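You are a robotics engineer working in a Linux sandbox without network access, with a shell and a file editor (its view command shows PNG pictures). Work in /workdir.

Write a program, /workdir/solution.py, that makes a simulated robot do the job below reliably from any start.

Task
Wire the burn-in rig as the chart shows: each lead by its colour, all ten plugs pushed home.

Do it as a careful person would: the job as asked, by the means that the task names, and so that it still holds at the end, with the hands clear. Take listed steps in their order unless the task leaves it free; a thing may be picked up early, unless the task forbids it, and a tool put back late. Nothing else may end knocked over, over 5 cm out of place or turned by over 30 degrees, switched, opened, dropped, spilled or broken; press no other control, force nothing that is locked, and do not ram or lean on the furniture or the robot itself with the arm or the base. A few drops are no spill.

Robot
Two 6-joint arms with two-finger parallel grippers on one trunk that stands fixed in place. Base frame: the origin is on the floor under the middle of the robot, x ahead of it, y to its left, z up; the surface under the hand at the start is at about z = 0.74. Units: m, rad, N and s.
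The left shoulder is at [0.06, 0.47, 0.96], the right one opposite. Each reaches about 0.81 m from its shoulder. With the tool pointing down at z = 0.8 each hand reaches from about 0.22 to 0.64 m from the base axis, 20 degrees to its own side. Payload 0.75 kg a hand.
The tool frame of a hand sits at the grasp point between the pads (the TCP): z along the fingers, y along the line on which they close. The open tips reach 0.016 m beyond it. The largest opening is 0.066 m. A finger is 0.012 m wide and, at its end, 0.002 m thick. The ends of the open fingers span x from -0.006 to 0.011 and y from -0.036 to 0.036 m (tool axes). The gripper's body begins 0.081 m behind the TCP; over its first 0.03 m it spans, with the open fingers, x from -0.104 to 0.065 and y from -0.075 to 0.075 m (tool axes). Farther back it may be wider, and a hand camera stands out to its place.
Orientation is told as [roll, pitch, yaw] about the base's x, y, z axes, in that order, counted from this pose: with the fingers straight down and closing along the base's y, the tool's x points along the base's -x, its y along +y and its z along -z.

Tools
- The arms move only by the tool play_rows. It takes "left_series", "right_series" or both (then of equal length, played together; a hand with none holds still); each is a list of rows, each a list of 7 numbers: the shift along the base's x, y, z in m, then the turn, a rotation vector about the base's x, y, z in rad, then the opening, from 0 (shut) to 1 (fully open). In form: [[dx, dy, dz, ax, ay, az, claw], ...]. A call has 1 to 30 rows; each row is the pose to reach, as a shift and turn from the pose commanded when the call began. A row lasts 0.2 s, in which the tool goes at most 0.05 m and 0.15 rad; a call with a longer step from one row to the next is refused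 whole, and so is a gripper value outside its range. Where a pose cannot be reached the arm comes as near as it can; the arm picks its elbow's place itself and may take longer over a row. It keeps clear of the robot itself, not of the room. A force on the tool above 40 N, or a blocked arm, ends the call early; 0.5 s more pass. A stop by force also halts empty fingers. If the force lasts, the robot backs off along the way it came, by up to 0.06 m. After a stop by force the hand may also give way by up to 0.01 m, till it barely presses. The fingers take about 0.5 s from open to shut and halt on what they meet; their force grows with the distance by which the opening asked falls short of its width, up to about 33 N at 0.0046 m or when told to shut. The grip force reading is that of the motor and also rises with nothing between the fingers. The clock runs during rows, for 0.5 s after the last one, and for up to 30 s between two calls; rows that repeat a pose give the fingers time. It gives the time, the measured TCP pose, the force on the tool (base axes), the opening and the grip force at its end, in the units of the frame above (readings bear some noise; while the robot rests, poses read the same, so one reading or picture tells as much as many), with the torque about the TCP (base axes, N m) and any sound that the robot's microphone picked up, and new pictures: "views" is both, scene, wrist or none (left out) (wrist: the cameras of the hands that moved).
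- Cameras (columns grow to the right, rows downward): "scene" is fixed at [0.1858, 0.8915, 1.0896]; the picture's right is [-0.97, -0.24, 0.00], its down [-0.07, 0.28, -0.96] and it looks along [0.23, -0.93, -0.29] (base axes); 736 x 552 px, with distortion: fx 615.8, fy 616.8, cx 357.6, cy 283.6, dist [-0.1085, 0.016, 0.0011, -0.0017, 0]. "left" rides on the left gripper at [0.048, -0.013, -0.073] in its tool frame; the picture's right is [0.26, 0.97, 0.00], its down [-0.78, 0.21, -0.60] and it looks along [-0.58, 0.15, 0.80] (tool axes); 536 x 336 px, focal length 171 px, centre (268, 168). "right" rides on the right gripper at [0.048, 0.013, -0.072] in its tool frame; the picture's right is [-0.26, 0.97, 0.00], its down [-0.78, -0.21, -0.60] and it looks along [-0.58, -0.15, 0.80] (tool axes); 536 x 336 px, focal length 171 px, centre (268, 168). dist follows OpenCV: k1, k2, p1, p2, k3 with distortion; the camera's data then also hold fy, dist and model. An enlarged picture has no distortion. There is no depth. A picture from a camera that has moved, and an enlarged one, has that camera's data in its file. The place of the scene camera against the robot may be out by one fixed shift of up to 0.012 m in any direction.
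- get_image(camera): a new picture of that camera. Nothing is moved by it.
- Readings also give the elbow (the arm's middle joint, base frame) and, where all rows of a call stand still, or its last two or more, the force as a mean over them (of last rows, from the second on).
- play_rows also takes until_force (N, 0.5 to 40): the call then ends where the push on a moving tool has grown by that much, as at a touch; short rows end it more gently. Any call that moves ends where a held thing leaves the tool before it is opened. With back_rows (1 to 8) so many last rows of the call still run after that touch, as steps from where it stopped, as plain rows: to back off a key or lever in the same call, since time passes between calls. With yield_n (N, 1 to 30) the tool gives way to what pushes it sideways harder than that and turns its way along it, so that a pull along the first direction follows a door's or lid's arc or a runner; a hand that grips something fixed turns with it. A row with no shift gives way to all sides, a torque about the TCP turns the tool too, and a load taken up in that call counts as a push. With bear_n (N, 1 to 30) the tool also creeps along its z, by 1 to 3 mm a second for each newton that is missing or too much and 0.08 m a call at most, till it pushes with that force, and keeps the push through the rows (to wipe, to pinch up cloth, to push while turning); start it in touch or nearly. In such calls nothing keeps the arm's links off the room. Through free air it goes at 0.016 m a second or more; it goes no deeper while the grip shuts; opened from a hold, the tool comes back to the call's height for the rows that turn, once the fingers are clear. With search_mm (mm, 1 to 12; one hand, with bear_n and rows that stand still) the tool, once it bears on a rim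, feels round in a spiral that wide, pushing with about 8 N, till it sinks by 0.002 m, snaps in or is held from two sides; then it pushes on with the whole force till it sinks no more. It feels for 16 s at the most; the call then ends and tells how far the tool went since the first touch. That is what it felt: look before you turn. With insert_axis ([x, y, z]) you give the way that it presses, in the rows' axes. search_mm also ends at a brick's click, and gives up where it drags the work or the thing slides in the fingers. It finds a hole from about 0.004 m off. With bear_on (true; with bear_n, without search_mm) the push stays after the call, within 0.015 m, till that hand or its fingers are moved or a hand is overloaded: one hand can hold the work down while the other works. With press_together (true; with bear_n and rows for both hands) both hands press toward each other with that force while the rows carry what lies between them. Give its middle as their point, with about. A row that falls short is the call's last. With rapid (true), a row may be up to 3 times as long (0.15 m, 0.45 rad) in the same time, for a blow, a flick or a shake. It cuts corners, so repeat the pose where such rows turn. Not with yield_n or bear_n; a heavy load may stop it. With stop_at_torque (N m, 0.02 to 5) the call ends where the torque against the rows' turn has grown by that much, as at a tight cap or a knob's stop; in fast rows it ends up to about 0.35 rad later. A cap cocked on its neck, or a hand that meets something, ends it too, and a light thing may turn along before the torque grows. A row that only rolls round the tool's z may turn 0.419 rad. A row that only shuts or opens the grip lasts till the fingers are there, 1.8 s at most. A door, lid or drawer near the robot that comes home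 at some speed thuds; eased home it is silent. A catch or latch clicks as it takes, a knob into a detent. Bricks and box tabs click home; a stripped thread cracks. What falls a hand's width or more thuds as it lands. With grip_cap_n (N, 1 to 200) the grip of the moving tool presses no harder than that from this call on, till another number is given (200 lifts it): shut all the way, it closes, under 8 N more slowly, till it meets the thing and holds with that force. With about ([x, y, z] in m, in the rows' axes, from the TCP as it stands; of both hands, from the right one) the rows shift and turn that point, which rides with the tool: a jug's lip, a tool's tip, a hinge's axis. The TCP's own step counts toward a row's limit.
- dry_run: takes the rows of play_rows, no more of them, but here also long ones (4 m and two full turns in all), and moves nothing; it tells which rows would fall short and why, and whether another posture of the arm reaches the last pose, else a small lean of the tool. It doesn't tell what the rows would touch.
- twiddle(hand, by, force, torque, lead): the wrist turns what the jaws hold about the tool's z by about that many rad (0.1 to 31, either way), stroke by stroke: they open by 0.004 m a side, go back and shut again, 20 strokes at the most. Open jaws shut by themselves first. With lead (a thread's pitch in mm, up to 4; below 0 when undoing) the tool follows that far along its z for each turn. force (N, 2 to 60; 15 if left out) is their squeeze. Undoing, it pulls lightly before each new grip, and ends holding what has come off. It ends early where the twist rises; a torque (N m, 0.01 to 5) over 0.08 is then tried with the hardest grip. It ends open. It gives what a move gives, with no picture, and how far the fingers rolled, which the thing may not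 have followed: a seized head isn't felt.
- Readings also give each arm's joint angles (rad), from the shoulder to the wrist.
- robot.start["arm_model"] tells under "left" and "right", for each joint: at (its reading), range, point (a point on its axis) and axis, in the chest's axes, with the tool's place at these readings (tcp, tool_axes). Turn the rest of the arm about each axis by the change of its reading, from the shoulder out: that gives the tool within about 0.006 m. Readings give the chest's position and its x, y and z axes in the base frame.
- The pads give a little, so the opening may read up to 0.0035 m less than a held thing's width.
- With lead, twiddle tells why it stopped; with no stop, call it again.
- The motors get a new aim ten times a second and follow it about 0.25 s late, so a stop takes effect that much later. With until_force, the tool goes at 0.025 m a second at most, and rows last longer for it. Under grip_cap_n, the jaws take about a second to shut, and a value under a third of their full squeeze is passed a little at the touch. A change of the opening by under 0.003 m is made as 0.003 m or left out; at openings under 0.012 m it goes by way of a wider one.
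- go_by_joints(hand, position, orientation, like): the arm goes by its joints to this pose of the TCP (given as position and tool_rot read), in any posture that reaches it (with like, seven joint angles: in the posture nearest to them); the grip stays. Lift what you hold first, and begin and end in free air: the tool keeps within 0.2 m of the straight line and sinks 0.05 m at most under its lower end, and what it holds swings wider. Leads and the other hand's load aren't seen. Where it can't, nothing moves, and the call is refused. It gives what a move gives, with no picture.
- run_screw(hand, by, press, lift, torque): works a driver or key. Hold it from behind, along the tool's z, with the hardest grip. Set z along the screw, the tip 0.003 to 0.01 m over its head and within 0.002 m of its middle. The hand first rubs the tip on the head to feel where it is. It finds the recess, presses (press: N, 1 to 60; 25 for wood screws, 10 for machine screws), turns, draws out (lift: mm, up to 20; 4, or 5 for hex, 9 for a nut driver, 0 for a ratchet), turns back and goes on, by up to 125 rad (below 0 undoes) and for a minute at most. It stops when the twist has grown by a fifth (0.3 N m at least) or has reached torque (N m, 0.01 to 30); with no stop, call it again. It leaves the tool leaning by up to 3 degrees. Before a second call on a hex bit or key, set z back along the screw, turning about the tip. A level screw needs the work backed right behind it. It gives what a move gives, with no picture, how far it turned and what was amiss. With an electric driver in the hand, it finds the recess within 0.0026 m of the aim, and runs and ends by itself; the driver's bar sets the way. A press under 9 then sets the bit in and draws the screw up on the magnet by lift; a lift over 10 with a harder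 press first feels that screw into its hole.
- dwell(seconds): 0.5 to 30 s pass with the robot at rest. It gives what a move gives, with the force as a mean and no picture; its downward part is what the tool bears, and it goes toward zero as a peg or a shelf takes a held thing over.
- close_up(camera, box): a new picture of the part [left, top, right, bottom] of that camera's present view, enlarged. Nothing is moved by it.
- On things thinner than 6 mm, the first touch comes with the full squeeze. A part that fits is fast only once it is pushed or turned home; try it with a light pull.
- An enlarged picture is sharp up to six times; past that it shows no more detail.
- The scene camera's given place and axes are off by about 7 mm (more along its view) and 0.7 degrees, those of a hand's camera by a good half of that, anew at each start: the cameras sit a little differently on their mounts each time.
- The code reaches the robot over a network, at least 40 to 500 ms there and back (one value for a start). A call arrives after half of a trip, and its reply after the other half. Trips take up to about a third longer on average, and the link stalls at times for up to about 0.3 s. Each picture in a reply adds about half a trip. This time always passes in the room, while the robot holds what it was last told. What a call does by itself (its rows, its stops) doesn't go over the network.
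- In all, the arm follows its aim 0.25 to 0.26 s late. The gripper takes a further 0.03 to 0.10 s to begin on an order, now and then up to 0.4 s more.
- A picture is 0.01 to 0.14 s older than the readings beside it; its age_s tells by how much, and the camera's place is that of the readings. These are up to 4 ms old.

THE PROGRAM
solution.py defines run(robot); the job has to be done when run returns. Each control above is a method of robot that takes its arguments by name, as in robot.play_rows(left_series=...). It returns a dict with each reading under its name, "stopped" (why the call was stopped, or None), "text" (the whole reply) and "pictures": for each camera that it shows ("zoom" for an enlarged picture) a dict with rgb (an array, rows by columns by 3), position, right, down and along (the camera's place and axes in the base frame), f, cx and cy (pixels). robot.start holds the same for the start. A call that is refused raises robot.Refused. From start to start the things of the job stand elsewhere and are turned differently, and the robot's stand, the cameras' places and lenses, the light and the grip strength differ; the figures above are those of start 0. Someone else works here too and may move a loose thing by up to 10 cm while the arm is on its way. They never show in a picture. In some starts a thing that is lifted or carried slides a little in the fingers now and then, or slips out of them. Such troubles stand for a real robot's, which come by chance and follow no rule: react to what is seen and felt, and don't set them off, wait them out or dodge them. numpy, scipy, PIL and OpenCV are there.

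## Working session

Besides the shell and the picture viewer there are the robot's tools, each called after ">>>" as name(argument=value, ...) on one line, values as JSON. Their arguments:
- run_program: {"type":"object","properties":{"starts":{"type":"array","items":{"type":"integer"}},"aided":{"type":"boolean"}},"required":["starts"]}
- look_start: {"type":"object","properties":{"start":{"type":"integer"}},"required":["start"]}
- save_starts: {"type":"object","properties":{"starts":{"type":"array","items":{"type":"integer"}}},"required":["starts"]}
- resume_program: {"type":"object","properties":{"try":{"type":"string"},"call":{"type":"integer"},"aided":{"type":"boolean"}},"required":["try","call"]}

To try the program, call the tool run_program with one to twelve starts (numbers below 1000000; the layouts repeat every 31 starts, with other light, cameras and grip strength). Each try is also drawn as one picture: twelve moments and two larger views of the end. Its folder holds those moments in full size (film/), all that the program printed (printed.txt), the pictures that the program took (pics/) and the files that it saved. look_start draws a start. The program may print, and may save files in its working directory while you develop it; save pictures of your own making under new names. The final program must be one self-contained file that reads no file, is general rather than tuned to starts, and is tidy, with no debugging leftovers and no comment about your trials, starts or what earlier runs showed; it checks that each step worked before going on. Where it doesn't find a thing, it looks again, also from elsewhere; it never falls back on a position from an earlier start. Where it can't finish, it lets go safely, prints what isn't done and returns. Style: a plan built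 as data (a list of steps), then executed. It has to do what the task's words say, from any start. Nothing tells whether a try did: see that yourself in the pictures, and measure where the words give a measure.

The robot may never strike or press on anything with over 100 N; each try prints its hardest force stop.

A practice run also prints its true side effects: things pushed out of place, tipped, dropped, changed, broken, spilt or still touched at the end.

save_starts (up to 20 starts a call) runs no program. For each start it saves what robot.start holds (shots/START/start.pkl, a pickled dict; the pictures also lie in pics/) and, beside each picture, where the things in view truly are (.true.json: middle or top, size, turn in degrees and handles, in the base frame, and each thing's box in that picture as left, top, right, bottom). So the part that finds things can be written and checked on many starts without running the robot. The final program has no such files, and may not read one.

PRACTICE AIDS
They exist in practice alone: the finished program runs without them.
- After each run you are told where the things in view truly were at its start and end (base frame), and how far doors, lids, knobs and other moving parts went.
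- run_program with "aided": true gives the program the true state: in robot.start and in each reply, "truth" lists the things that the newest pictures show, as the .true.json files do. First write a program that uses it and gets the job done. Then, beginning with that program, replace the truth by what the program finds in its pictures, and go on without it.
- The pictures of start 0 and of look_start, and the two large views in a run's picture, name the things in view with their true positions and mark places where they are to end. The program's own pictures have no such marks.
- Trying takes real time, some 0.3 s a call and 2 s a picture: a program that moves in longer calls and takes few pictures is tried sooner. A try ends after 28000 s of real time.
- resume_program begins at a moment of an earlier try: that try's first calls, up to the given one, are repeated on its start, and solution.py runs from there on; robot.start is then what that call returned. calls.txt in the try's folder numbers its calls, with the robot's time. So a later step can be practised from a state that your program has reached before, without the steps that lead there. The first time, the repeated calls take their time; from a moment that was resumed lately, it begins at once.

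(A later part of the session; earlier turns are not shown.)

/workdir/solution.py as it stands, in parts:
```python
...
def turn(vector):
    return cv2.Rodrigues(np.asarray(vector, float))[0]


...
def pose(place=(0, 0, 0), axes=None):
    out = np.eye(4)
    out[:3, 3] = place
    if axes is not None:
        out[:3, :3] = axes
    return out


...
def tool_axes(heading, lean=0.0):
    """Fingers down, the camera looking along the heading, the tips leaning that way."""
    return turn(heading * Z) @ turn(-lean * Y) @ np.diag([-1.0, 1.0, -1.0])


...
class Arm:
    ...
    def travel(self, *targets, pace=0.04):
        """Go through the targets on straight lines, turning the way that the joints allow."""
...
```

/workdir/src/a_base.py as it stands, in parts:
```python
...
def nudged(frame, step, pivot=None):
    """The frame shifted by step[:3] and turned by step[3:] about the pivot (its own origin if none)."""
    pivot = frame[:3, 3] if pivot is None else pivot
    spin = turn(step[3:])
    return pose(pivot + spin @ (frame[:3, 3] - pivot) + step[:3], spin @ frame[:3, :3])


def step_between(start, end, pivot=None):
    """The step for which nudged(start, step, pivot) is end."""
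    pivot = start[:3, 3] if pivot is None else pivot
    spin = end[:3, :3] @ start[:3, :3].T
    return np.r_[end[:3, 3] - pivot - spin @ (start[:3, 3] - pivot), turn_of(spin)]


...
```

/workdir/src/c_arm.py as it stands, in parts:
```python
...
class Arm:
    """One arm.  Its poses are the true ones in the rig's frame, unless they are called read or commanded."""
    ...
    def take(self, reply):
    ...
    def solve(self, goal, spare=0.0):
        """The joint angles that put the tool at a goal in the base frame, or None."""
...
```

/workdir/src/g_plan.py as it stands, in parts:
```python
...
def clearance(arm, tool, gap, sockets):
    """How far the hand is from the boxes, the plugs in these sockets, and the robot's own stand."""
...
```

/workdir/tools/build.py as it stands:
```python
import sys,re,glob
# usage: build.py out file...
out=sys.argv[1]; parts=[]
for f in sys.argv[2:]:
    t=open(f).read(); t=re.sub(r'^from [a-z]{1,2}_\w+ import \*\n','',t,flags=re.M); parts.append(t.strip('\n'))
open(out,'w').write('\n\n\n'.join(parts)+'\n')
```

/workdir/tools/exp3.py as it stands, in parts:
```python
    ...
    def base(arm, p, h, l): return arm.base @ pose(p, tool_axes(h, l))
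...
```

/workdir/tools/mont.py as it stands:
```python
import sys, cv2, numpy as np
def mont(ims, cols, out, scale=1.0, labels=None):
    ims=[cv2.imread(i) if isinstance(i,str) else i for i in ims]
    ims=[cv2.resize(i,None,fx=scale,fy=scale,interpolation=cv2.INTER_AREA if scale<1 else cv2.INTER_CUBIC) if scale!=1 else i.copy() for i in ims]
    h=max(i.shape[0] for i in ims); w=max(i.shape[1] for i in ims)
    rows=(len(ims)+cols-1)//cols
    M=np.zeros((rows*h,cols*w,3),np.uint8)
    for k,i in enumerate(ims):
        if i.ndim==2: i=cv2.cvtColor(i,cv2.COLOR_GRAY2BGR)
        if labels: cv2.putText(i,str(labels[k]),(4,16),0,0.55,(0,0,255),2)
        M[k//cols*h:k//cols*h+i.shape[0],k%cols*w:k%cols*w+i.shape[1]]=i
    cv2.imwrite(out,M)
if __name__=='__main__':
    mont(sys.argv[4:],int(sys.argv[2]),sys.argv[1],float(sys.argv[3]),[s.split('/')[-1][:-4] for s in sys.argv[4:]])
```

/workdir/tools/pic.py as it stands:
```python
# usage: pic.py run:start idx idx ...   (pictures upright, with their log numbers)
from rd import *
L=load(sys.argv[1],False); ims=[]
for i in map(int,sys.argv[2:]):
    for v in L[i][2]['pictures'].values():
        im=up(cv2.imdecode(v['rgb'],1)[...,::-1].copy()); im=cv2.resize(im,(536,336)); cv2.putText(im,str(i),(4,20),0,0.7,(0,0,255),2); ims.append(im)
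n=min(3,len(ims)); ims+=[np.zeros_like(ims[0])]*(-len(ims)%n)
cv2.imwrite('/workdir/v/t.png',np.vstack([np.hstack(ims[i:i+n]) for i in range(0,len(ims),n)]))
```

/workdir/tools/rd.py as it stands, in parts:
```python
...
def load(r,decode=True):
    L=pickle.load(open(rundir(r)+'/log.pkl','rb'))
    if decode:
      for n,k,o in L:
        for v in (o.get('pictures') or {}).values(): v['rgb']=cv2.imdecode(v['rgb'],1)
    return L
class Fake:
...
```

```bash
cd /workdir/tools && python - <<'EOF'
from rd import *
L=load('15:0',False)
print(L[0][2]['arm_model']['left']['range'])
for i in (2156,2158,2159,2161,2162,2169,2170,2171,2177,2178,2179):
    n,k,o=L[i]
    if 'left_position' in o: print(i,n,list(k)[0],o['left_position'],o['left_joint angles'],o['stopped'])
EOF
python pic.py 15:9 1168 1170 1172 1174 1264 1478; grep -n "DOCK A" ../runs/015_start9/trace.txt | head -20 | cut -c1-200;  grep -A14 "TRY red DOCK A" ../runs/015_start9/trace.txt | grep -v -E "spot|sight|label|REACH|held|PROBE" | tail -12 | cut -c1-200
```

```text
[[-3.05433, 3.05433], [-1.81514, 1.22173], [0.0, 0.0], [0.03491, 3.10669], [-3.05433, 3.05433], [-1.8326, 2.19911], [-3.05433, 3.05433]]
2156 play_rows left_series [0.3563, 0.0433, 1.0917] [0.934, 0.737, 0.0, 0.318, 0.087, 2.021, 2.569] None
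2158 play_rows left_series [0.3563, 0.0434, 1.0919] [0.934, 0.759, 0.0, 0.274, 0.087, 2.046, 2.569] None
2159 play_rows left_series [0.3616, 0.0398, 0.9791] [0.951, 0.361, 0.0, 1.386, 0.024, 1.045, 1.731] None
2161 play_rows left_series [0.3497, 0.0485, 1.0671] [0.951, 0.457, 0.0, 0.906, 0.044, 1.618, 3.054] None
2162 play_rows left_series [0.3498, 0.0484, 1.0672] [0.951, 0.459, 0.0, 0.906, 0.044, 1.618, 3.056] None
2169 play_rows right_series [0.3516, 0.0481, 1.0685] [0.949, 0.461, 0.0, 0.899, 0.045, 1.618, 3.056] None
2171 play_rows right_series [0.3517, 0.0481, 1.0683] [0.949, 0.461, 0.0, 0.897, 0.045, 1.618, 3.056] None
2177 play_rows right_series [0.3778, 0.0634, 1.0907] [0.892, 0.44, 0.0, 0.866, 0.038, 1.607, 3.077] None
2179 play_rows right_series [0.3535, 0.0485, 1.0713] [0.944, 0.461, 0.0, 0.888, 0.045, 1.62, 3.063] None
32:  75 #49 label SOURCE 4 (0.12 0.38) DOCK A (0.03 0.42)
33:  75 #49 label SOURCE 1 (-0.03 0.49) DOCK A (0.05 0.33)
45:  75 #49 label DOCK A (0.88 0.97) DOCK B (0.88 -0.12)
441:1285 #691 TRY red DOCK A
460:1354 #729 SEATED DOCK A
826:2054 #1170 at socket DOCK A 0.00 [-0. 0. 0. -0. 0. -0.]
827:2056 #1172 at socket DOCK A 0.00 [ 0. 0. -0. 0. 0. -0.]
828:2056 #1172 FAILED see the red plug home in DOCK A
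927:2140 #1228 TRY red DOCK A
945:2188 #1258 SEATED DOCK A
947:2192 #1264 at socket DOCK A 0.99 [ 0.4 0.4 0.8 11.6 27.8 0.7]
1119:2579 #1478 at socket DOCK A 0.97 [ 0. 0.9 0.5 5.7 9.5 -22.7]
1292 #696 GRIP [-119.6 446.2 5.6] 101.19 (left direct 14.00 0.45 0 0 12.00) 0.08 False
1305 #698 lowered [ 0.9 0.2 1. 1.2 -2.4 3.3]
1307 #698 gripped 19.00
1322 #717 before left [-10.8 0. -0.7 -1.3 2. 0.7]
1340 #717 press 20 6  None [-13. 2.2 1.4] 18.70 ([0.0055, 0.0016, 0.0016])
1340 #717 no snap [ -2.7 1.6 0.7 18.8 69.6 -26.3]
--
2140 #1228 TRY red DOCK A
2143 #1230 GRIP [-13.5 367.4 5.5] 25.45 (left direct 19.00 0.55 0 0 12.00) 10.70 False
2157 #1232 lowered [ 0.6 1.6 3.8 13.7 1.3 -9.1]
2158 #1232 gripped 19.00
2171 #1249 before left [-10.6 -0.1 0.1 -0.5 3. 0.8]
```

View /workdir/v/t.png

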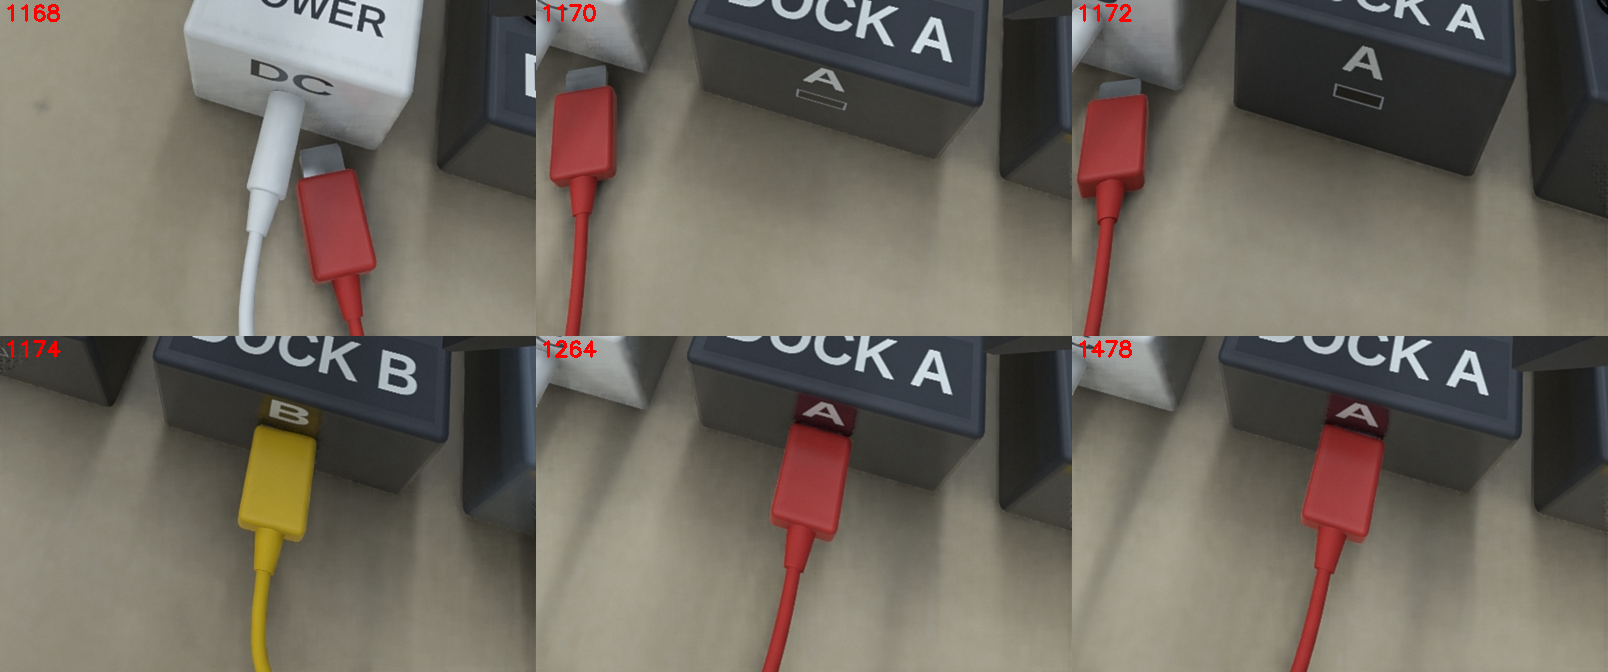

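```bash
cd /workdir/tools && python - <<'EOF'
from rd import *
L=load('15:0',False)
for i in range(2150,2163):
    n,k,o=L[i]
    if 'left_position' in o and 'left_series' in k: print(i,len(k['left_series']),np.array(k['left_series'][-1]),o['left_position'],o['left_tool_rot'],o['left_joint angles'],o['stopped'],'|',[l[:300] for l in o['text'].split('\n') if 'reach' in l or 'short' in l])
    else: print(i,n,list(k)[:1])
EOF
```

```text
2150 2 [ 0.    0.    0.   -0.   -0.01 -0.    0.  ] [0.3885, 0.0146, 0.7767] [-0.046, -0.438, -1.503] [0.84, 0.778, 0.0, 1.412, 0.489, 0.686, -1.012] None | []
2151 4 [ 0.    0.   -0.02 -0.    0.    0.    0.  ] [0.3899, 0.0139, 0.7643] [-0.037, -0.443, -1.508] [0.84, 0.805, 0.0, 1.412, 0.504, 0.654, -1.038] None | []
2152 1 [-0.    0.   -0.    0.    0.01  0.    0.  ] [0.39, 0.0133, 0.7618] [-0.042, -0.447, -1.497] [0.84, 0.81, 0.0, 1.412, 0.513, 0.648, -1.038] None | []
2153 5 [0.   0.   0.   0.   0.   0.   0.48] [0.3884, 0.014, 0.7595] [-0.049, -0.441, -1.496] [0.84, 0.815, 0.0, 1.41, 0.513, 0.654, -1.038] None | []
2154 3 [0.   0.01 0.03 0.   0.   0.   0.48] [0.3856, 0.0199, 0.7756] [-0.059, -0.428, -1.499] [0.836, 0.771, 0.0, 1.428, 0.492, 0.695, -1.019] None | []
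2155 20 [-0.02  0.02  0.24  0.17  0.71  1.95  1.  ] [0.3702, 0.0379, 1.026] [-0.159, 0.14, 0.555] [0.89, 0.539, 0.0, 0.916, 0.157, 1.545, 1.463] None | []
2156 12 [-0.02  0.01  0.07  0.13  0.18  1.08  1.  ] [0.3563, 0.0433, 1.0917] [0.026, 0.097, 1.597] [0.934, 0.737, 0.0, 0.318, 0.087, 2.021, 2.569] None | ['left hand out of reach, approached as far as the arm can: row 9 (row 9: the arm is stretched; short by 0.005 m and 0.07 rad)']
2157 close_up ['camera']
2158 20 [ 0.03 -0.01 -0.14 -0.21 -0.53 -2.24  1.  ] [0.3563, 0.0434, 1.0919] [0.028, 0.094, 1.595] [0.934, 0.759, 0.0, 0.274, 0.087, 2.046, 2.569] None | ['left hand out of reach, approached as far as the arm can: row 1 (row 1: the arm is stretched; short by 0.012 m and 0.035 rad)']
2159 11 [ 0.01 -0.   -0.11 -0.12 -0.37 -0.78  1.  ] [0.3616, 0.0398, 0.9791] [-0.34, 0.077, 0.775] [0.951, 0.361, 0.0, 1.386, 0.024, 1.045, 1.731] None | []
2160 close_up ['camera']
2161 20 [-0.04  0.02  0.21  0.07  0.77  2.36  1.  ] [0.3497, 0.0485, 1.0671] [0.03, 0.162, 2.101] [0.951, 0.457, 0.0, 0.906, 0.044, 1.618, 3.054] None | ['left hand out of reach, approached as far as the arm can: row 12 (row 12: joint 6 at its end (1 is at the shoulder); short by 0.009 m and 0.14 rad)']
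2162 3 [0. 0. 0. 0. 0. 0. 1.] [0.3498, 0.0484, 1.0672] [0.03, 0.162, 2.101] [0.951, 0.459, 0.0, 0.906, 0.044, 1.618, 3.056] None | []
```

```bash
cd /workdir/tools && python - <<'EOF'
from rd import *
import re,collections
from c_arm import *
for s in (0,1,2,4,7,8,9,26,30):
    L=load(f'15:{s}',False); c=collections.Counter(); prev={}
    st=dict(L[0][2]); st['pictures']={k:dict(v,rgb=cv2.imdecode(v['rgb'],1)) for k,v in st['pictures'].items()}
    A={sd:Arm(Fake(st),sd) for sd in ('left','right')}; ex=[]
    for i,(n,k,o) in enumerate(L):
        if n!='play_rows': continue
        sd='left' if 'left_series' in k else 'right'; a=A[sd]; p=a.read; a.take(o)
        m=re.search(r'row (\d+): ([^;]*); short by ([\d.]+) m and ([\d.]+)',o['text'])
        if m:
            want=nudged(p,np.array(k[sd+'_series'][-1][:6])); miss=np.linalg.norm(step_between(a.read,want)[:3])
            c[m[2][:22],'hi' if a.read[2,3]>0.95 else 'lo','lost' if miss>0.04 else 'ok']+=1
            if miss>0.04 or a.read[2,3]<0.95: ex.append((i,m[1],len(k[sd+'_series']),m[3],round(miss,3),round(a.read[2,3],2)))
            keys=list(o)
    print(s,dict(c),ex[:6])
print(keys); print(o['text'])
EOF
```

```text
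0 {('the arm is stretched', 'hi', 'lost'): 7, ('the arm is stretched', 'hi', 'ok'): 4, ('joint 6 at its end (1 ', 'hi', 'ok'): 1, ('joint 6 at its end (1 ', 'hi', 'lost'): 1} [(858, '1', 11, '0.004', np.float64(0.275), np.float64(1.1)), (987, '1', 20, '0.005', np.float64(0.215), np.float64(1.1)), (1012, '1', 11, '0.005', np.float64(0.275), np.float64(1.1)), (1029, '10', 14, '0.013', np.float64(0.043), np.float64(1.14)), (1031, '1', 12, '0.038', np.float64(0.278), np.float64(1.14)), (1033, '1', 20, '0.019', np.float64(0.046), np.float64(1.14))]
1 {('the arm is stretched', 'hi', 'lost'): 3, ('joint 6 at its end (1 ', 'hi', 'ok'): 3, ('the arm is stretched', 'hi', 'ok'): 3} [(384, '1', 20, '0.005', np.float64(0.199), np.float64(1.09)), (482, '1', 20, '0.008', np.float64(0.195), np.float64(1.09)), (678, '1', 20, '0.007', np.float64(0.205), np.float64(1.08))]
2 {('the arm is stretched', 'hi', 'ok'): 3, ('the arm would meet the', 'lo', 'ok'): 1} [(1377, '1', 1, '0.003', np.float64(0.004), np.float64(0.76))]
4 {} []
7 {} []
8 {('the arm would meet the', 'lo', 'ok'): 4, ('the arm is stretched', 'lo', 'ok'): 2, ('the arm is stretched', 'lo', 'lost'): 2, ('joint 2 at its end (1 ', 'lo', 'lost'): 4, ('the arm is stretched', 'hi', 'lost'): 18, ('the arm is stretched', 'hi', 'ok'): 8} [(819, '1', 1, '0.003', np.float64(0.004), np.float64(0.76)), (820, '1', 1, '0.004', np.float64(0.004), np.float64(0.76)), (821, '1', 1, '0.003', np.float64(0.004), np.float64(0.76)), (1225, '1', 7, '0.006', np.float64(0.039), np.float64(0.89)), (1227, '1', 19, '0.015', np.float64(0.2), np.float64(0.89)), (1229, '2', 17, '0.009', np.float64(0.166), np.float64(0.87))]
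9 {('the arm would meet the', 'lo', 'ok'): 4, ('the arm is stretched', 'hi', 'lost'): 5, ('the arm is stretched', 'hi', 'ok'): 2} [(962, '1', 1, '0.004', np.float64(0.004), np.float64(0.76)), (963, '1', 1, '0.004', np.float64(0.004), np.float64(0.76)), (964, '1', 1, '0.004', np.float64(0.004), np.float64(0.76)), (965, '1', 1, '0.004', np.float64(0.004), np.float64(0.76)), (1452, '1', 9, '0.007', np.float64(0.194), np.float64(1.09)), (1454, '1', 20, '0.033', np.float64(0.423), np.float64(1.08))]
26 {('the arm is stretched', 'hi', 'lost'): 15, ('the arm is stretched', 'hi', 'ok'): 1, ('the arm would meet the', 'lo', 'lost'): 9, ('the arm would meet the', 'lo', 'ok'): 4} [(360, '1', 7, '0.012', np.float64(0.1), np.float64(1.08)), (362, '1', 18, '0.035', np.float64(0.357), np.float64(1.09)), (378, '1', 14, '0.034', np.float64(0.241), np.float64(1.09)), (380, '1', 10, '0.022', np.float64(0.129), np.float64(1.09)), (382, '1', 15, '0.029', np.float64(0.161), np.float64(1.09)), (384, '1', 18, '0.037', np.float64(0.194), np.float64(1.09))]
30 {('the arm is stretched', 'hi', 'lost'): 4, ('the arm is stretched', 'hi', 'ok'): 2} [(197, '1', 18, '0.004', np.float64(0.535), np.float64(1.1)), (202, '2', 18, '0.039', np.float64(0.043), np.float64(1.09)), (206, '1', 10, '0.035', np.float64(0.052), np.float64(1.1)), (208, '1', 6, '0.034', np.float64(0.041), np.float64(1.09))]
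['stopped', 'text', 'time', 'left_position', 'left_tool_rot', 'left_wrist_force', 'left_moment', 'left_finger_gap', 'left_finger_force', 'left_joint angles', 'left_elbow', 'left hand out of reach, approached as far as the arm can', 'right_position', 'right_tool_rot', 'right_wrist_force', 'right_moment', 'right_finger_gap', 'right_finger_force', 'right_joint angles', 'right_elbow', "left joints allow a turn about the tool's z of", 'chest position', 'chest axes', 'pictures']
time: 1621.3
left_position: [0.3078, 0.444, 1.0054]
left_tool_rot: [-0.026, -0.025, -0.035]
left_wrist_force: [2.6, -1.1, 1.5]
left_mean force: [3.48, -0.5, 1.59]
left_moment: [0.01, 0.05, 0.06]
left_finger_gap: 0.0659
left_finger_force: 0.2
left_joint angles: [0.086, -0.363, 0.0, 2.124, 0.024, 1.356, 0.044]
left_elbow: [0.0103, 0.4739, 1.2621]
right_position: [0.3064, -0.451, 1.0063]
right_tool_rot: [-0.012, -0.024, 0.073]
right_wrist_force: [4.4, 0.9, 1.0]
right_mean force: [3.87, 1.04, 1.17]
right_moment: [0.0, -0.07, -0.07]
right_finger_gap: 0.0659
right_finger_force: 0.0
right_joint angles: [0.087, -0.37, 0.0, 2.126, -0.012, 1.361, 0.016]
right_elbow: [0.007, -0.4751, 1.2611]
right joints allow a turn about the tool's z of: [2.967, -2.967]
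chest position: [0.0002, 0.0, 0.96]
chest axes: [[1.0, 0.0, 0.0], [0.0, 1.0, 0.0], [0.0, 0.0, 1.0]]
stops so far: 3, the hardest at 40 N
```

```bash
cd /workdir/tools && python - <<'EOF'
from rd import *
import re
for s,rng in ((2,None),(8,None),(9,None),(26,None)):
    L=load(f'15:{s}',False); last=-10
    for i,(n,k,o) in enumerate(L):
        if n!='play_rows': continue
        sd='left' if 'left_series' in k else 'right'
        m=o.get(sd+' hand out of reach, approached as far as the arm can')
        if m and o[sd+'_position'][2]<0.95 :
            if i-last>3: print(s,i,sd,len(k[sd+'_series']),np.array(k[sd+'_series'][-1])*1000,o[sd+'_position'],o[sd+'_tool_rot'],np.array(o[sd+'_joint angles']),str(m)[:160])
            last=i
EOF
```

```text
2 1377 left 1 [ -3.22   1.02  -2.57   2.21   8.34  -6.87 360.61] [0.2438, 0.3126, 0.7583] [0.082, 0.004, 1.707] [0.66 0.27 0.   2.48 0.14 0.46 2.24] row 1 (row 1: the arm would meet the robot's body; short by 0.003 m and 0.0 rad)
8 819 right 1 [ -0.54  -0.24  -3.49  -1.59   5.     2.6  478.79] [0.2432, -0.2274, 0.7576] [-0.052, -0.002, -1.579] [0.9  0.37 0.   2.26 0.08 0.55 2.41] row 1 (row 1: the arm would meet the robot's body; short by 0.003 m and 0.0 rad)
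8 1225 right 7 [ -38.57    4.47    0.84   18.36 -293.52   43.31 1000.  ] [0.4546, -0.0023, 0.8917] [-0.028, -0.192, 0.025] [ 0.92  1.13  0.    0.26 -0.17  1.65  0.88] row 1 (row 1: the arm is stretched; short by 0.006 m and 0.017 rad)
8 1402 right 12 [  -9.71   22.24 -135.95   27.39   22.35   27.88  272.73] [0.2253, -0.2974, 0.8006] [-0.187, -0.028, -1.58] [0.72 0.15 0.   2.41 0.15 0.74 2.18] row 10 (row 10: the arm would meet the robot's body; short by 0.015 m and 0.0 rad)
8 2398 left 7 [ -10.15  -25.78  -10.43   23.11 -297.88   24.23 1000.  ] [0.4271, 0.0013, 0.8956] [-0.031, -0.005, 0.073] [0.9  1.1  0.   0.3  0.01 1.72 0.98] row 1 (row 1: the arm is stretched; short by 0.006 m and 0.017 rad)
9 962 left 1 [ -0.26  -0.03  -4.18   0.6    2.09  -3.18 478.79] [0.2432, 0.2698, 0.7592] [0.054, 0.004, 1.544] [0.8  0.3  0.   2.38 0.09 0.49 2.27] row 1 (row 1: the arm would meet the robot's body; short by 0.004 m and 0.0 rad)
26 508 left 9 [-10.08 -18.47 -72.14   1.65   0.71   7.52 272.73] [0.2119, 0.298, 0.8371] [0.436, -0.009, 1.635] [0.62 0.13 0.   2.32 0.3  1.06 2.06] row 5 (row 5: the arm would meet the robot's body; short by 0.02 m and 0.0 rad)
26 521 left 9 [-10.4  -28.87 -71.92   0.23  -5.57   6.67 272.73] [0.2099, 0.2904, 0.8371] [-0.455, 0.008, -1.463] [ 0.63  0.14  0.    2.31  0.34  1.07 -1.06] row 5 (row 5: the arm would meet the robot's body; short by 0.018 m and 0.0 rad)
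26 578 right 8 [-10.61  14.74 -72.41  12.12   9.79   4.85 272.73] [0.2074, -0.3593, 0.8397] [-0.454, -0.215, -1.372] [0.63 0.12 0.   2.36 0.01 1.17 2.05] row 4 (row 4: the arm would meet the robot's body; short by 0.014 m and 0.0 rad)
26 595 right 9 [-13.91  28.5  -73.99  17.48  -1.01  18.27 196.97] [0.1986, -0.3571, 0.8376] [0.463, 0.026, 1.735] [ 0.53  0.07  0.    2.42  0.15  1.1  -1.3 ] row 4 (row 4: the arm would meet the robot's body; short by 0.003 m and 0.0 rad)
26 735 left 9 [-15.16 -30.11 -71.77  -1.17  -5.06 -20.06 196.97] [0.1914, 0.1594, 0.8364] [-0.466, -0.167, -1.611] [ 0.91  0.32  0.    2.05  0.53  1.04 -1.08] row 5 (row 5: the arm would meet the robot's body; short by 0.018 m and 0.0 rad)
```

```bash
cd /workdir/tools && cat > exp10.py <<'EOF'
import pickle
def run(robot):
    a=Arm(robot,'left'); b=Arm(robot,'right'); out=[]
    b.travel(pose([0.3,-0.45,1.0],tool_axes(0)))
    for y in (0.05,0.17,0.3,0.43,0.55):
      for heading in (0,0.8,1.57,-0.8,-1.57,-2.4,-3.14):
        a.travel(pose([0.36,y,0.9],tool_axes(heading)))
        for lean,roll in ((0,0),(0.45,0),(0.2,0.25),(0.2,-0.25),(0,0.43),(0,-0.43)):
            axes=turn(heading*Z)@turn(roll*X)@tool_axes(0,lean)
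            for z in (0.755,0.80):
                rows=[[*map(float,step_between(a.command,pose([x,y,z],axes))),0.45] for x in np.arange(0.36,0.10,-0.01)]
                try: o=robot.dry_run(left_series=rows); out.append((y,heading,lean,roll,z,a.command,a.read,{k:v for k,v in o.items() if k!='pictures'}))
                except robot.Refused as e: out.append((y,heading,lean,roll,z,a.command,a.read,str(e)))
    pickle.dump(out,open('out.pkl','wb'))
EOF
python build.py ../solution.py ../src/[a-c]_*.py exp10.py; python - <<'EOF'
import json,glob
xs=[]
for s in range(31):
    S=set()
    for f in glob.glob(f'/workdir/shots/{s}/pics/*.true.json'):
        j=json.load(open(f)); th=j if isinstance(j,list) else j.get('things',j)
        for x in th:
            if 'plug' in str(x.get('name')): S.add(tuple(x.get('middle') or x.get('top')))
    xs+= [(p[0],p[1],s) for p in S]
print(len(xs),sorted(xs)[:25])
EOF
```

```text
Traceback (most recent call last):
  File "<stdin>", line 8, in <module>
TypeError: 'NoneType' object is not iterable
```

>>> run_program(starts=[2])

```text
start 2: the program ran to its end; ended at 197 s after 466 calls; force stops 0; side effects: none; picture: runs/021_start2/film.png
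truly, at the start (base frame, m): red lead middle [0.317, 0.114, 0.743]; red plug middle [0.334, 0.385, 0.746], turned -4.0 degrees; red plug middle [0.273, -0.151, 0.748], turned 158.0 degrees; yellow lead middle [0.419, 0.092, 0.743]; yellow plug middle [0.404, 0.323, 0.746], turned 4.0 degrees; yellow plug middle [0.427, -0.139, 0.746], turned -179.0 degrees; green lead middle [0.259, -0.135, 0.743]; green plug middle [0.251, 0.136, 0.746], turned 2.0 degrees; green plug middle [0.266, -0.407, 0.746], turned -178.0 degrees; blue lead middle [0.446, -0.159, 0.743]; blue plug middle [0.448, 0.113, 0.746], turned 0.0 degrees; blue plug middle [0.444, -0.43, 0.746], turned 180.0 degrees; white lead middle [0.293, -0.042, 0.742]; white plug middle [0.238, 0.311, 0.746], turned 9.0 degrees; white plug middle [0.348, -0.394, 0.746], turned -171.0 degrees
truly, at the end (base frame, m): red lead middle [0.317, 0.114, 0.743]; red plug middle [0.334, 0.385, 0.746], turned -4.0 degrees; red plug middle [0.273, -0.151, 0.748], turned 158.0 degrees; yellow lead middle [0.419, 0.092, 0.743]; yellow plug middle [0.404, 0.323, 0.746], turned 4.0 degrees; yellow plug middle [0.427, -0.139, 0.746], turned -179.0 degrees; green lead middle [0.259, -0.135, 0.743]; green plug middle [0.251, 0.136, 0.746], turned 2.0 degrees; green plug middle [0.266, -0.407, 0.746], turned -178.0 degrees; blue lead middle [0.446, -0.159, 0.743]; blue plug middle [0.448, 0.113, 0.746], turned 0.0 degrees; blue plug middle [0.444, -0.43, 0.746], turned 180.0 degrees; white lead middle [0.293, -0.042, 0.742]; white plug middle [0.238, 0.311, 0.746], turned 9.0 degrees; white plug middle [0.348, -0.394, 0.746], turned -171.0 degrees
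```

```bash
cd /workdir/tools && python - <<'EOF'
from rd import *
import re
D=pickle.load(open('/workdir/runs/021_start2/out.pkl','rb'))
print(D[0][-1]); 
import collections
T=collections.defaultdict(dict)
for y,h,l,r,z,c,rd,o in D:
    t=o if isinstance(o,str) else o['text']
    m=re.search(r'row (\d+): ([^;]*); short by ([\d.]+) m',t)
    T[z,h,l,r][y]='  -  ' if not m else '%3.0f%s'%(360-10*(int(m[1])-1)+float(m[3])*1000, {'the arm wo':' ','the arm is':'S'}.get(m[2][:10],'J'))
for k in sorted(T): 
    if k[0]==0.755: print(k,' '.join(T[k].values()),'|',' '.join(T[(0.8,)+k[1:]].values()))
EOF
```

```text
{'stopped': None, 'text': "left hand would fall short: row 14, 15, 16, 17, 18, 19, 20, 21, 22, 23, 24, 25, 26 (row 14: the arm would meet the robot's body; short by 0.005 m and 0.0 rad; no clear posture reaches the last pose from here)", 'left hand would fall short': "row 14, 15, 16, 17, 18, 19, 20, 21, 22, 23, 24, 25, 26 (row 14: the arm would meet the robot's body; short by 0.005 m and 0.0 rad; no clear posture reaches the last pose from here)"}
(0.755, -3.14, 0, -0.43) 205  202  206  262  457J | 201  201  202  241  427J
(0.755, -3.14, 0, 0) 202  201  202  277  267  | 192  191  194  254  242 
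(0.755, -3.14, 0, 0.43) 205  373J 419J 430J 214  | 202  201  395J 405J 195 
(0.755, -3.14, 0.2, -0.25) 191  190  191  242  433J | 188  187  188  194  410J
(0.755, -3.14, 0.2, 0.25) 191  190  384J 410J 198  | 188  187  367J 393J 188 
(0.755, -3.14, 0.45, 0) 181  181  183  208  197  | 185  184  185  186  185 
(0.755, -2.4, 0, -0.43) 368J 216  217  219  225  | 209  207  209  210  209 
(0.755, -2.4, 0, 0) 235  234  235  239  261  | 223  222  224  228  242 
(0.755, -2.4, 0, 0.43) 264  261  371J 396J 429J | 245  244  247  375J 403J
(0.755, -2.4, 0.2, -0.25) 216  216  217  217  220  | 211  210  211  212  211 
(0.755, -2.4, 0.2, 0.25) 239  238  241  341J 398J | 229  228  230  241  379J
(0.755, -2.4, 0.45, 0) 217  216  217  217  216  | 214  212  214  215  214 
(0.755, -1.57, 0, -0.43) 215  214  215  215  214  | 216  215  215  216  214 
(0.755, -1.57, 0, 0) 237  235  237  250  249  | 229  227  229  238  229 
(0.755, -1.57, 0, 0.43) 285  283  284  382J 380J | 252  251  253  276  339J
(0.755, -1.57, 0.2, -0.25) 224  224  224  225  224  | 221  219  220  221  220 
(0.755, -1.57, 0.2, 0.25) 270  269  269J 301J 291J | 243  241  243  260  243 
(0.755, -1.57, 0.45, 0) 250  249  250  252  249  | 234  232  234  242  234 
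(0.755, -0.8, 0, -0.43) 221  219  219  220  219  | 214  211  211  214  211 
(0.755, -0.8, 0, 0) 239  237  237  239  238  | 227  223  225  227  227 
(0.755, -0.8, 0, 0.43) 266  264  264  265  262  | 250  248  249  249  256 
(0.755, -0.8, 0.2, -0.25) 237  234  234  235  234  | 221  219  220  225  220 
(0.755, -0.8, 0.2, 0.25) 267  265  266  269  301J | 249  245  248  250  256 
(0.755, -0.8, 0.45, 0) 265  261  368J 266  264  | 242  237  241  249  247 
(0.755, 0, 0, -0.43) 238  232  232  234  235  | 206  204  202  224  197 
(0.755, 0, 0, 0) 235  230  230  233  233  | 195  192  191  218  212 
(0.755, 0, 0, 0.43) 244  241  239  241  240  | 206  204  202  204  232 
(0.755, 0, 0.2, -0.25) 258  255  254  255  255  | 215  211  210  244  217 
(0.755, 0, 0.2, 0.25) 258  255  254  255  255  | 215  211  210  232  243 
(0.755, 0, 0.45, 0) 273  270  269  382J 382J | 219  211  210  366J 366J
(0.755, 0.8, 0, -0.43) 267  271J 368J 265  257  | 250  248  248  257  248 
(0.755, 0.8, 0, 0) 242  238  238  238  238  | 228  224  224  229  225 
(0.755, 0.8, 0, 0.43) 222  220  219  220  219  | 214  212  211  212  211 
(0.755, 0.8, 0.2, -0.25) 271  267  267  346J 266  | 252  248  248  254  249 
(0.755, 0.8, 0.2, 0.25) 238  235  235  235  234  | 222  219  220  226  220 
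(0.755, 0.8, 0.45, 0) 267  264  264  265  264  | 247  239  242  254  247 
(0.755, 1.57, 0, -0.43) 365J 373J 377J 382J 380J | 341J 352J 351J 364J 264 
(0.755, 1.57, 0, 0) 252  237  237  250  249  | 232  228  228  239  229 
(0.755, 1.57, 0, 0.43) 216  214  214  215  212  | 217  215  215  216  214 
(0.755, 1.57, 0.2, -0.25) 275  270J 281J 300J 291J | 245  242J 242  258  256 
(0.755, 1.57, 0.2, 0.25) 226  224  224  225  222  | 222  220  220  221  220 
(0.755, 1.57, 0.45, 0) 254  252  250  252  249  | 237  233  233  234  242 
```

```bash
cd /workdir/tools && cat > stand.py <<'EOF'
from rd import *
import re,collections
from g_plan import *
D=pickle.load(open('/workdir/runs/021_start2/out.pkl','rb'))
st=pickle.load(open('/workdir/shots/2/start.pkl','rb')); a=Arm(Fake(st),'left')
B=[]; c=collections.Counter()
for y,h,l,r,z,cm,rd,o in D:
    t=o['text']; m=re.search(r'row (\d+): ([^;]*); short by ([\d.]+) m',t)
    if not m: continue
    axes=turn(h*Z)@turn(r*X)@tool_axes(0,l)
    if m[2].startswith('the arm wo'):
        x=0.36-0.01*(int(m[1])-1)+float(m[3]); B.append((pose([x,y,z],axes),y,h,l,r,z))
    else:
        x=0.36-0.01*(int(m[1])-1); j=a.solve(pose([x,y,z],axes)); c[m[2][:8],m[1]=='1',j is None]+=1
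        if j is not None: print(y,h,l,r,z,m[1],m[2][:8],j)
print(c)
pickle.dump(B,open('/workdir/cache/stand.pkl','wb'))
cl=np.array([clearance(a,b[0],0.03,()) if 0 else 0 for b in B])
a.base=pose([-5,0,0])
cl=np.array([clearance(a,a.base@b[0],0.03,()) for b in B])*1000
print(np.percentile(cl,[0,5,25,50,75,95,100]))
for i in np.argsort(-cl)[:14]: print(B[i][1:],B[i][0][0,3],cl[i])
EOF
python stand.py
```

```text
0.17 0.8 0 -0.43 0.755 11 joint 6  [ 1.05  0.39  2.37  1.25 -0.12  0.57]
0.3 0.8 0 -0.43 0.755 1 the arm  [ 0.44  0.37  2.43  1.99  0.15 -0.74]
0.3 -0.8 0.45 0 0.755 1 the arm  [ 0.42  0.37  2.44  2.06  0.18 -2.41]
0.3 -1.57 0.2 0.25 0.755 11 joint 6  [ 0.71  0.25  2.66  0.1  -0.09 -0.99]
0.43 0 0.45 0 0.755 1 the arm  [ 0.19  0.31  2.6   0.36 -0.23 -0.18]
0.43 0 0.45 0 0.8 1 the arm  [ 0.19  0.11  2.6  -1.69  0.08  1.85]
0.43 0.8 0.2 -0.25 0.755 3 the arm  [ 0.16  0.27  2.59  0.52 -0.05  0.46]
0.43 1.57 0 -0.43 0.755 1 the arm  [ 0.18  0.31  2.59  0.39 -0.2   1.35]
0.43 -1.57 0 0.43 0.755 1 the arm  [ 0.18  0.31  2.59  0.41 -0.2  -1.8 ]
0.43 -3.14 0.2 0.25 0.755 1 joint 6  [-0.03  0.46  2.15  0.35  0.78  2.82]
0.43 -3.14 0.2 0.25 0.8 1 joint 6  [-0.03  0.33  2.14  0.31  0.9   2.87]
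0.43 -3.14 0 0.43 0.755 1 joint 6  [-0.14  0.42  2.29  0.76  0.64  2.33]
0.43 -3.14 0 0.43 0.8 1 joint 6  [-0.14  0.27  2.29  0.65  0.75  2.48]
0.55 0 0.45 0 0.755 1 the arm  [-0.36  0.33  2.56 -0.74 -0.23  0.4 ]
0.55 0 0.45 0 0.8 1 the arm  [-0.36  0.13  2.56  1.41  0.16 -1.73]
0.55 1.57 0 -0.43 0.755 1 the arm  [-0.35  0.32  2.55 -0.82 -0.2   2.06]
0.55 -1.57 0 0.43 0.755 1 the arm  [-0.35  0.32  2.55 -0.81 -0.2  -1.1 ]
0.55 -3.14 0 -0.43 0.755 1 joint 6  [ 0.01  0.42  2.3  -0.83  0.6  -2.39]
0.55 -3.14 0 -0.43 0.8 1 joint 6  [ 0.01  0.27  2.3  -0.7   0.71 -2.56]
Counter({('joint 6 ', True, True): 17, ('joint 6 ', False, True): 13, ('the arm ', True, False): 10, ('joint 6 ', True, False): 6, ('joint 6 ', False, False): 2, ('joint 2 ', True, True): 1, ('the arm ', False, False): 1, ('the arm ', True, True): 1})
[-61.48 -42.56 -15.76  -5.07   0.95   9.65  14.6 ]
(0.05, 1.57, 0, 0.43, 0.8) 0.217 14.596910351252824
(0.05, -1.57, 0, -0.43, 0.8) 0.216 13.596910351253378
(0.05, 1.57, 0, 0.43, 0.755) 0.216 13.560179959739294
(0.43, 1.57, 0, 0.43, 0.8) 0.216 13.123633384910557
(0.43, -1.57, 0, -0.43, 0.8) 0.216 12.599517507320538
(0.17, -1.57, 0, -0.43, 0.8) 0.215 12.596910351253044
(0.3, 1.57, 0, 0.43, 0.8) 0.215 12.596910351253044
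(0.3, -1.57, 0, -0.43, 0.8) 0.215 12.596910351253044
(0.17, 1.57, 0, 0.43, 0.8) 0.215 12.596910351253044
(0.05, -1.57, 0, -0.43, 0.755) 0.215 12.56017995973896
(0.3, -1.57, 0, -0.43, 0.755) 0.215 12.56017995973896
(0.43, 1.57, 0, 0.43, 0.755) 0.215 12.137667456848606
(0.43, -1.57, 0, -0.43, 0.755) 0.215 11.609578967007053
(0.3, 1.57, 0, 0.43, 0.755) 0.214 11.560179959739514
```

```bash
cd /workdir/tools && cat > stand2.py <<'EOF'
from rd import *
from g_plan import *
from scipy.optimize import least_squares
B=pickle.load(open('/workdir/cache/stand.pkl','rb'))
P=np.array([b[0] for b in B]); print(len(B))
def dist(p,P):
    x0,z0=0.17,p[0]; r1,z1=p[1],p[2]
    S=p[3:].reshape(-1,4); S=np.r_[S,S*[1,-1,1,1]]
    c=np.einsum('nij,kj->nki',P[:,:3,:3],S[:,:3])+P[:,None,:3,3]
    def edge(u,v): return np.hypot(np.maximum(u,0),np.maximum(v,0))+np.minimum(np.maximum(u,v),0)
    d=np.minimum(edge(c[...,0]-x0,c[...,2]-z0),edge(np.hypot(c[...,0]-0.06,c[...,1]-0.47)-r1,z1-c[...,2]))
    return (d-S[:,3]).min(1)
rng=np.random.default_rng(0); best=None
for t in range(40):
    S=np.array([[0,0.02,0.0,0.02],[0,0.04,-0.05,0.03],[0.04,0.01,-0.08,0.03],[0,0.03,-0.11,0.04],[-0.03,0,-0.17,0.05]])+rng.normal(0,0.012,(5,4))
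    p=np.r_[0.83+rng.normal(0,0.02),0.11,0.85+rng.normal(0,0.05),S.ravel()]
    r=least_squares(lambda p:dist(p,P)*1000,p,loss='soft_l1',f_scale=2,x_scale=0.01)
    if best is None or r.cost<best.cost: best=r
print(best.cost,best.x[:3],'\n',best.x[3:].reshape(-1,4)*1000); d=dist(best.x,P)*1000
print(np.percentile(d,[0,1,5,25,50,75,95,99,100]))
for i in np.argsort(-abs(d))[:10]: print(B[i][1:],B[i][0][0,3],d[i])
EOF
python stand2.py
```

```text
369
1212.0441471297622 [0.83 0.1  0.8 ] 
 [[   2.38   32.62  -24.39   26.24]
 [ -14.5    52.49  -38.57   13.49]
 [  25.26  -15.48  -84.63   41.53]
 [  -0.1    47.69  -90.02   35.02]
 [ -90.98    0.   -103.59   19.58]]
[-25.23 -10.65  -5.52  -1.95  -0.12   1.92   6.65   9.01  14.34]
(0.43, -3.14, 0.2, -0.25, 0.8) 0.19399999999999998 -25.229723623454152
(0.43, -3.14, 0.45, 0, 0.8) 0.186 -23.125326610256618
(0.55, -2.4, 0, 0, 0.755) 0.261 14.341587261556564
(0.43, -3.14, 0.2, -0.25, 0.755) 0.242 12.31031111427213
(0.17, -1.57, 0, 0, 0.755) 0.235 -12.203296146803085
(0.43, -3.14, 0, 0, 0.755) 0.277 11.411666665456003
(0.3, 1.57, 0, 0, 0.755) 0.237 -10.650754738402677
(0.17, 1.57, 0, 0, 0.755) 0.237 -10.650754738402677
(0.3, -1.57, 0, 0, 0.755) 0.237 -10.650754738402677
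(0.05, -1.57, 0, 0, 0.755) 0.237 -10.650754738402677
```

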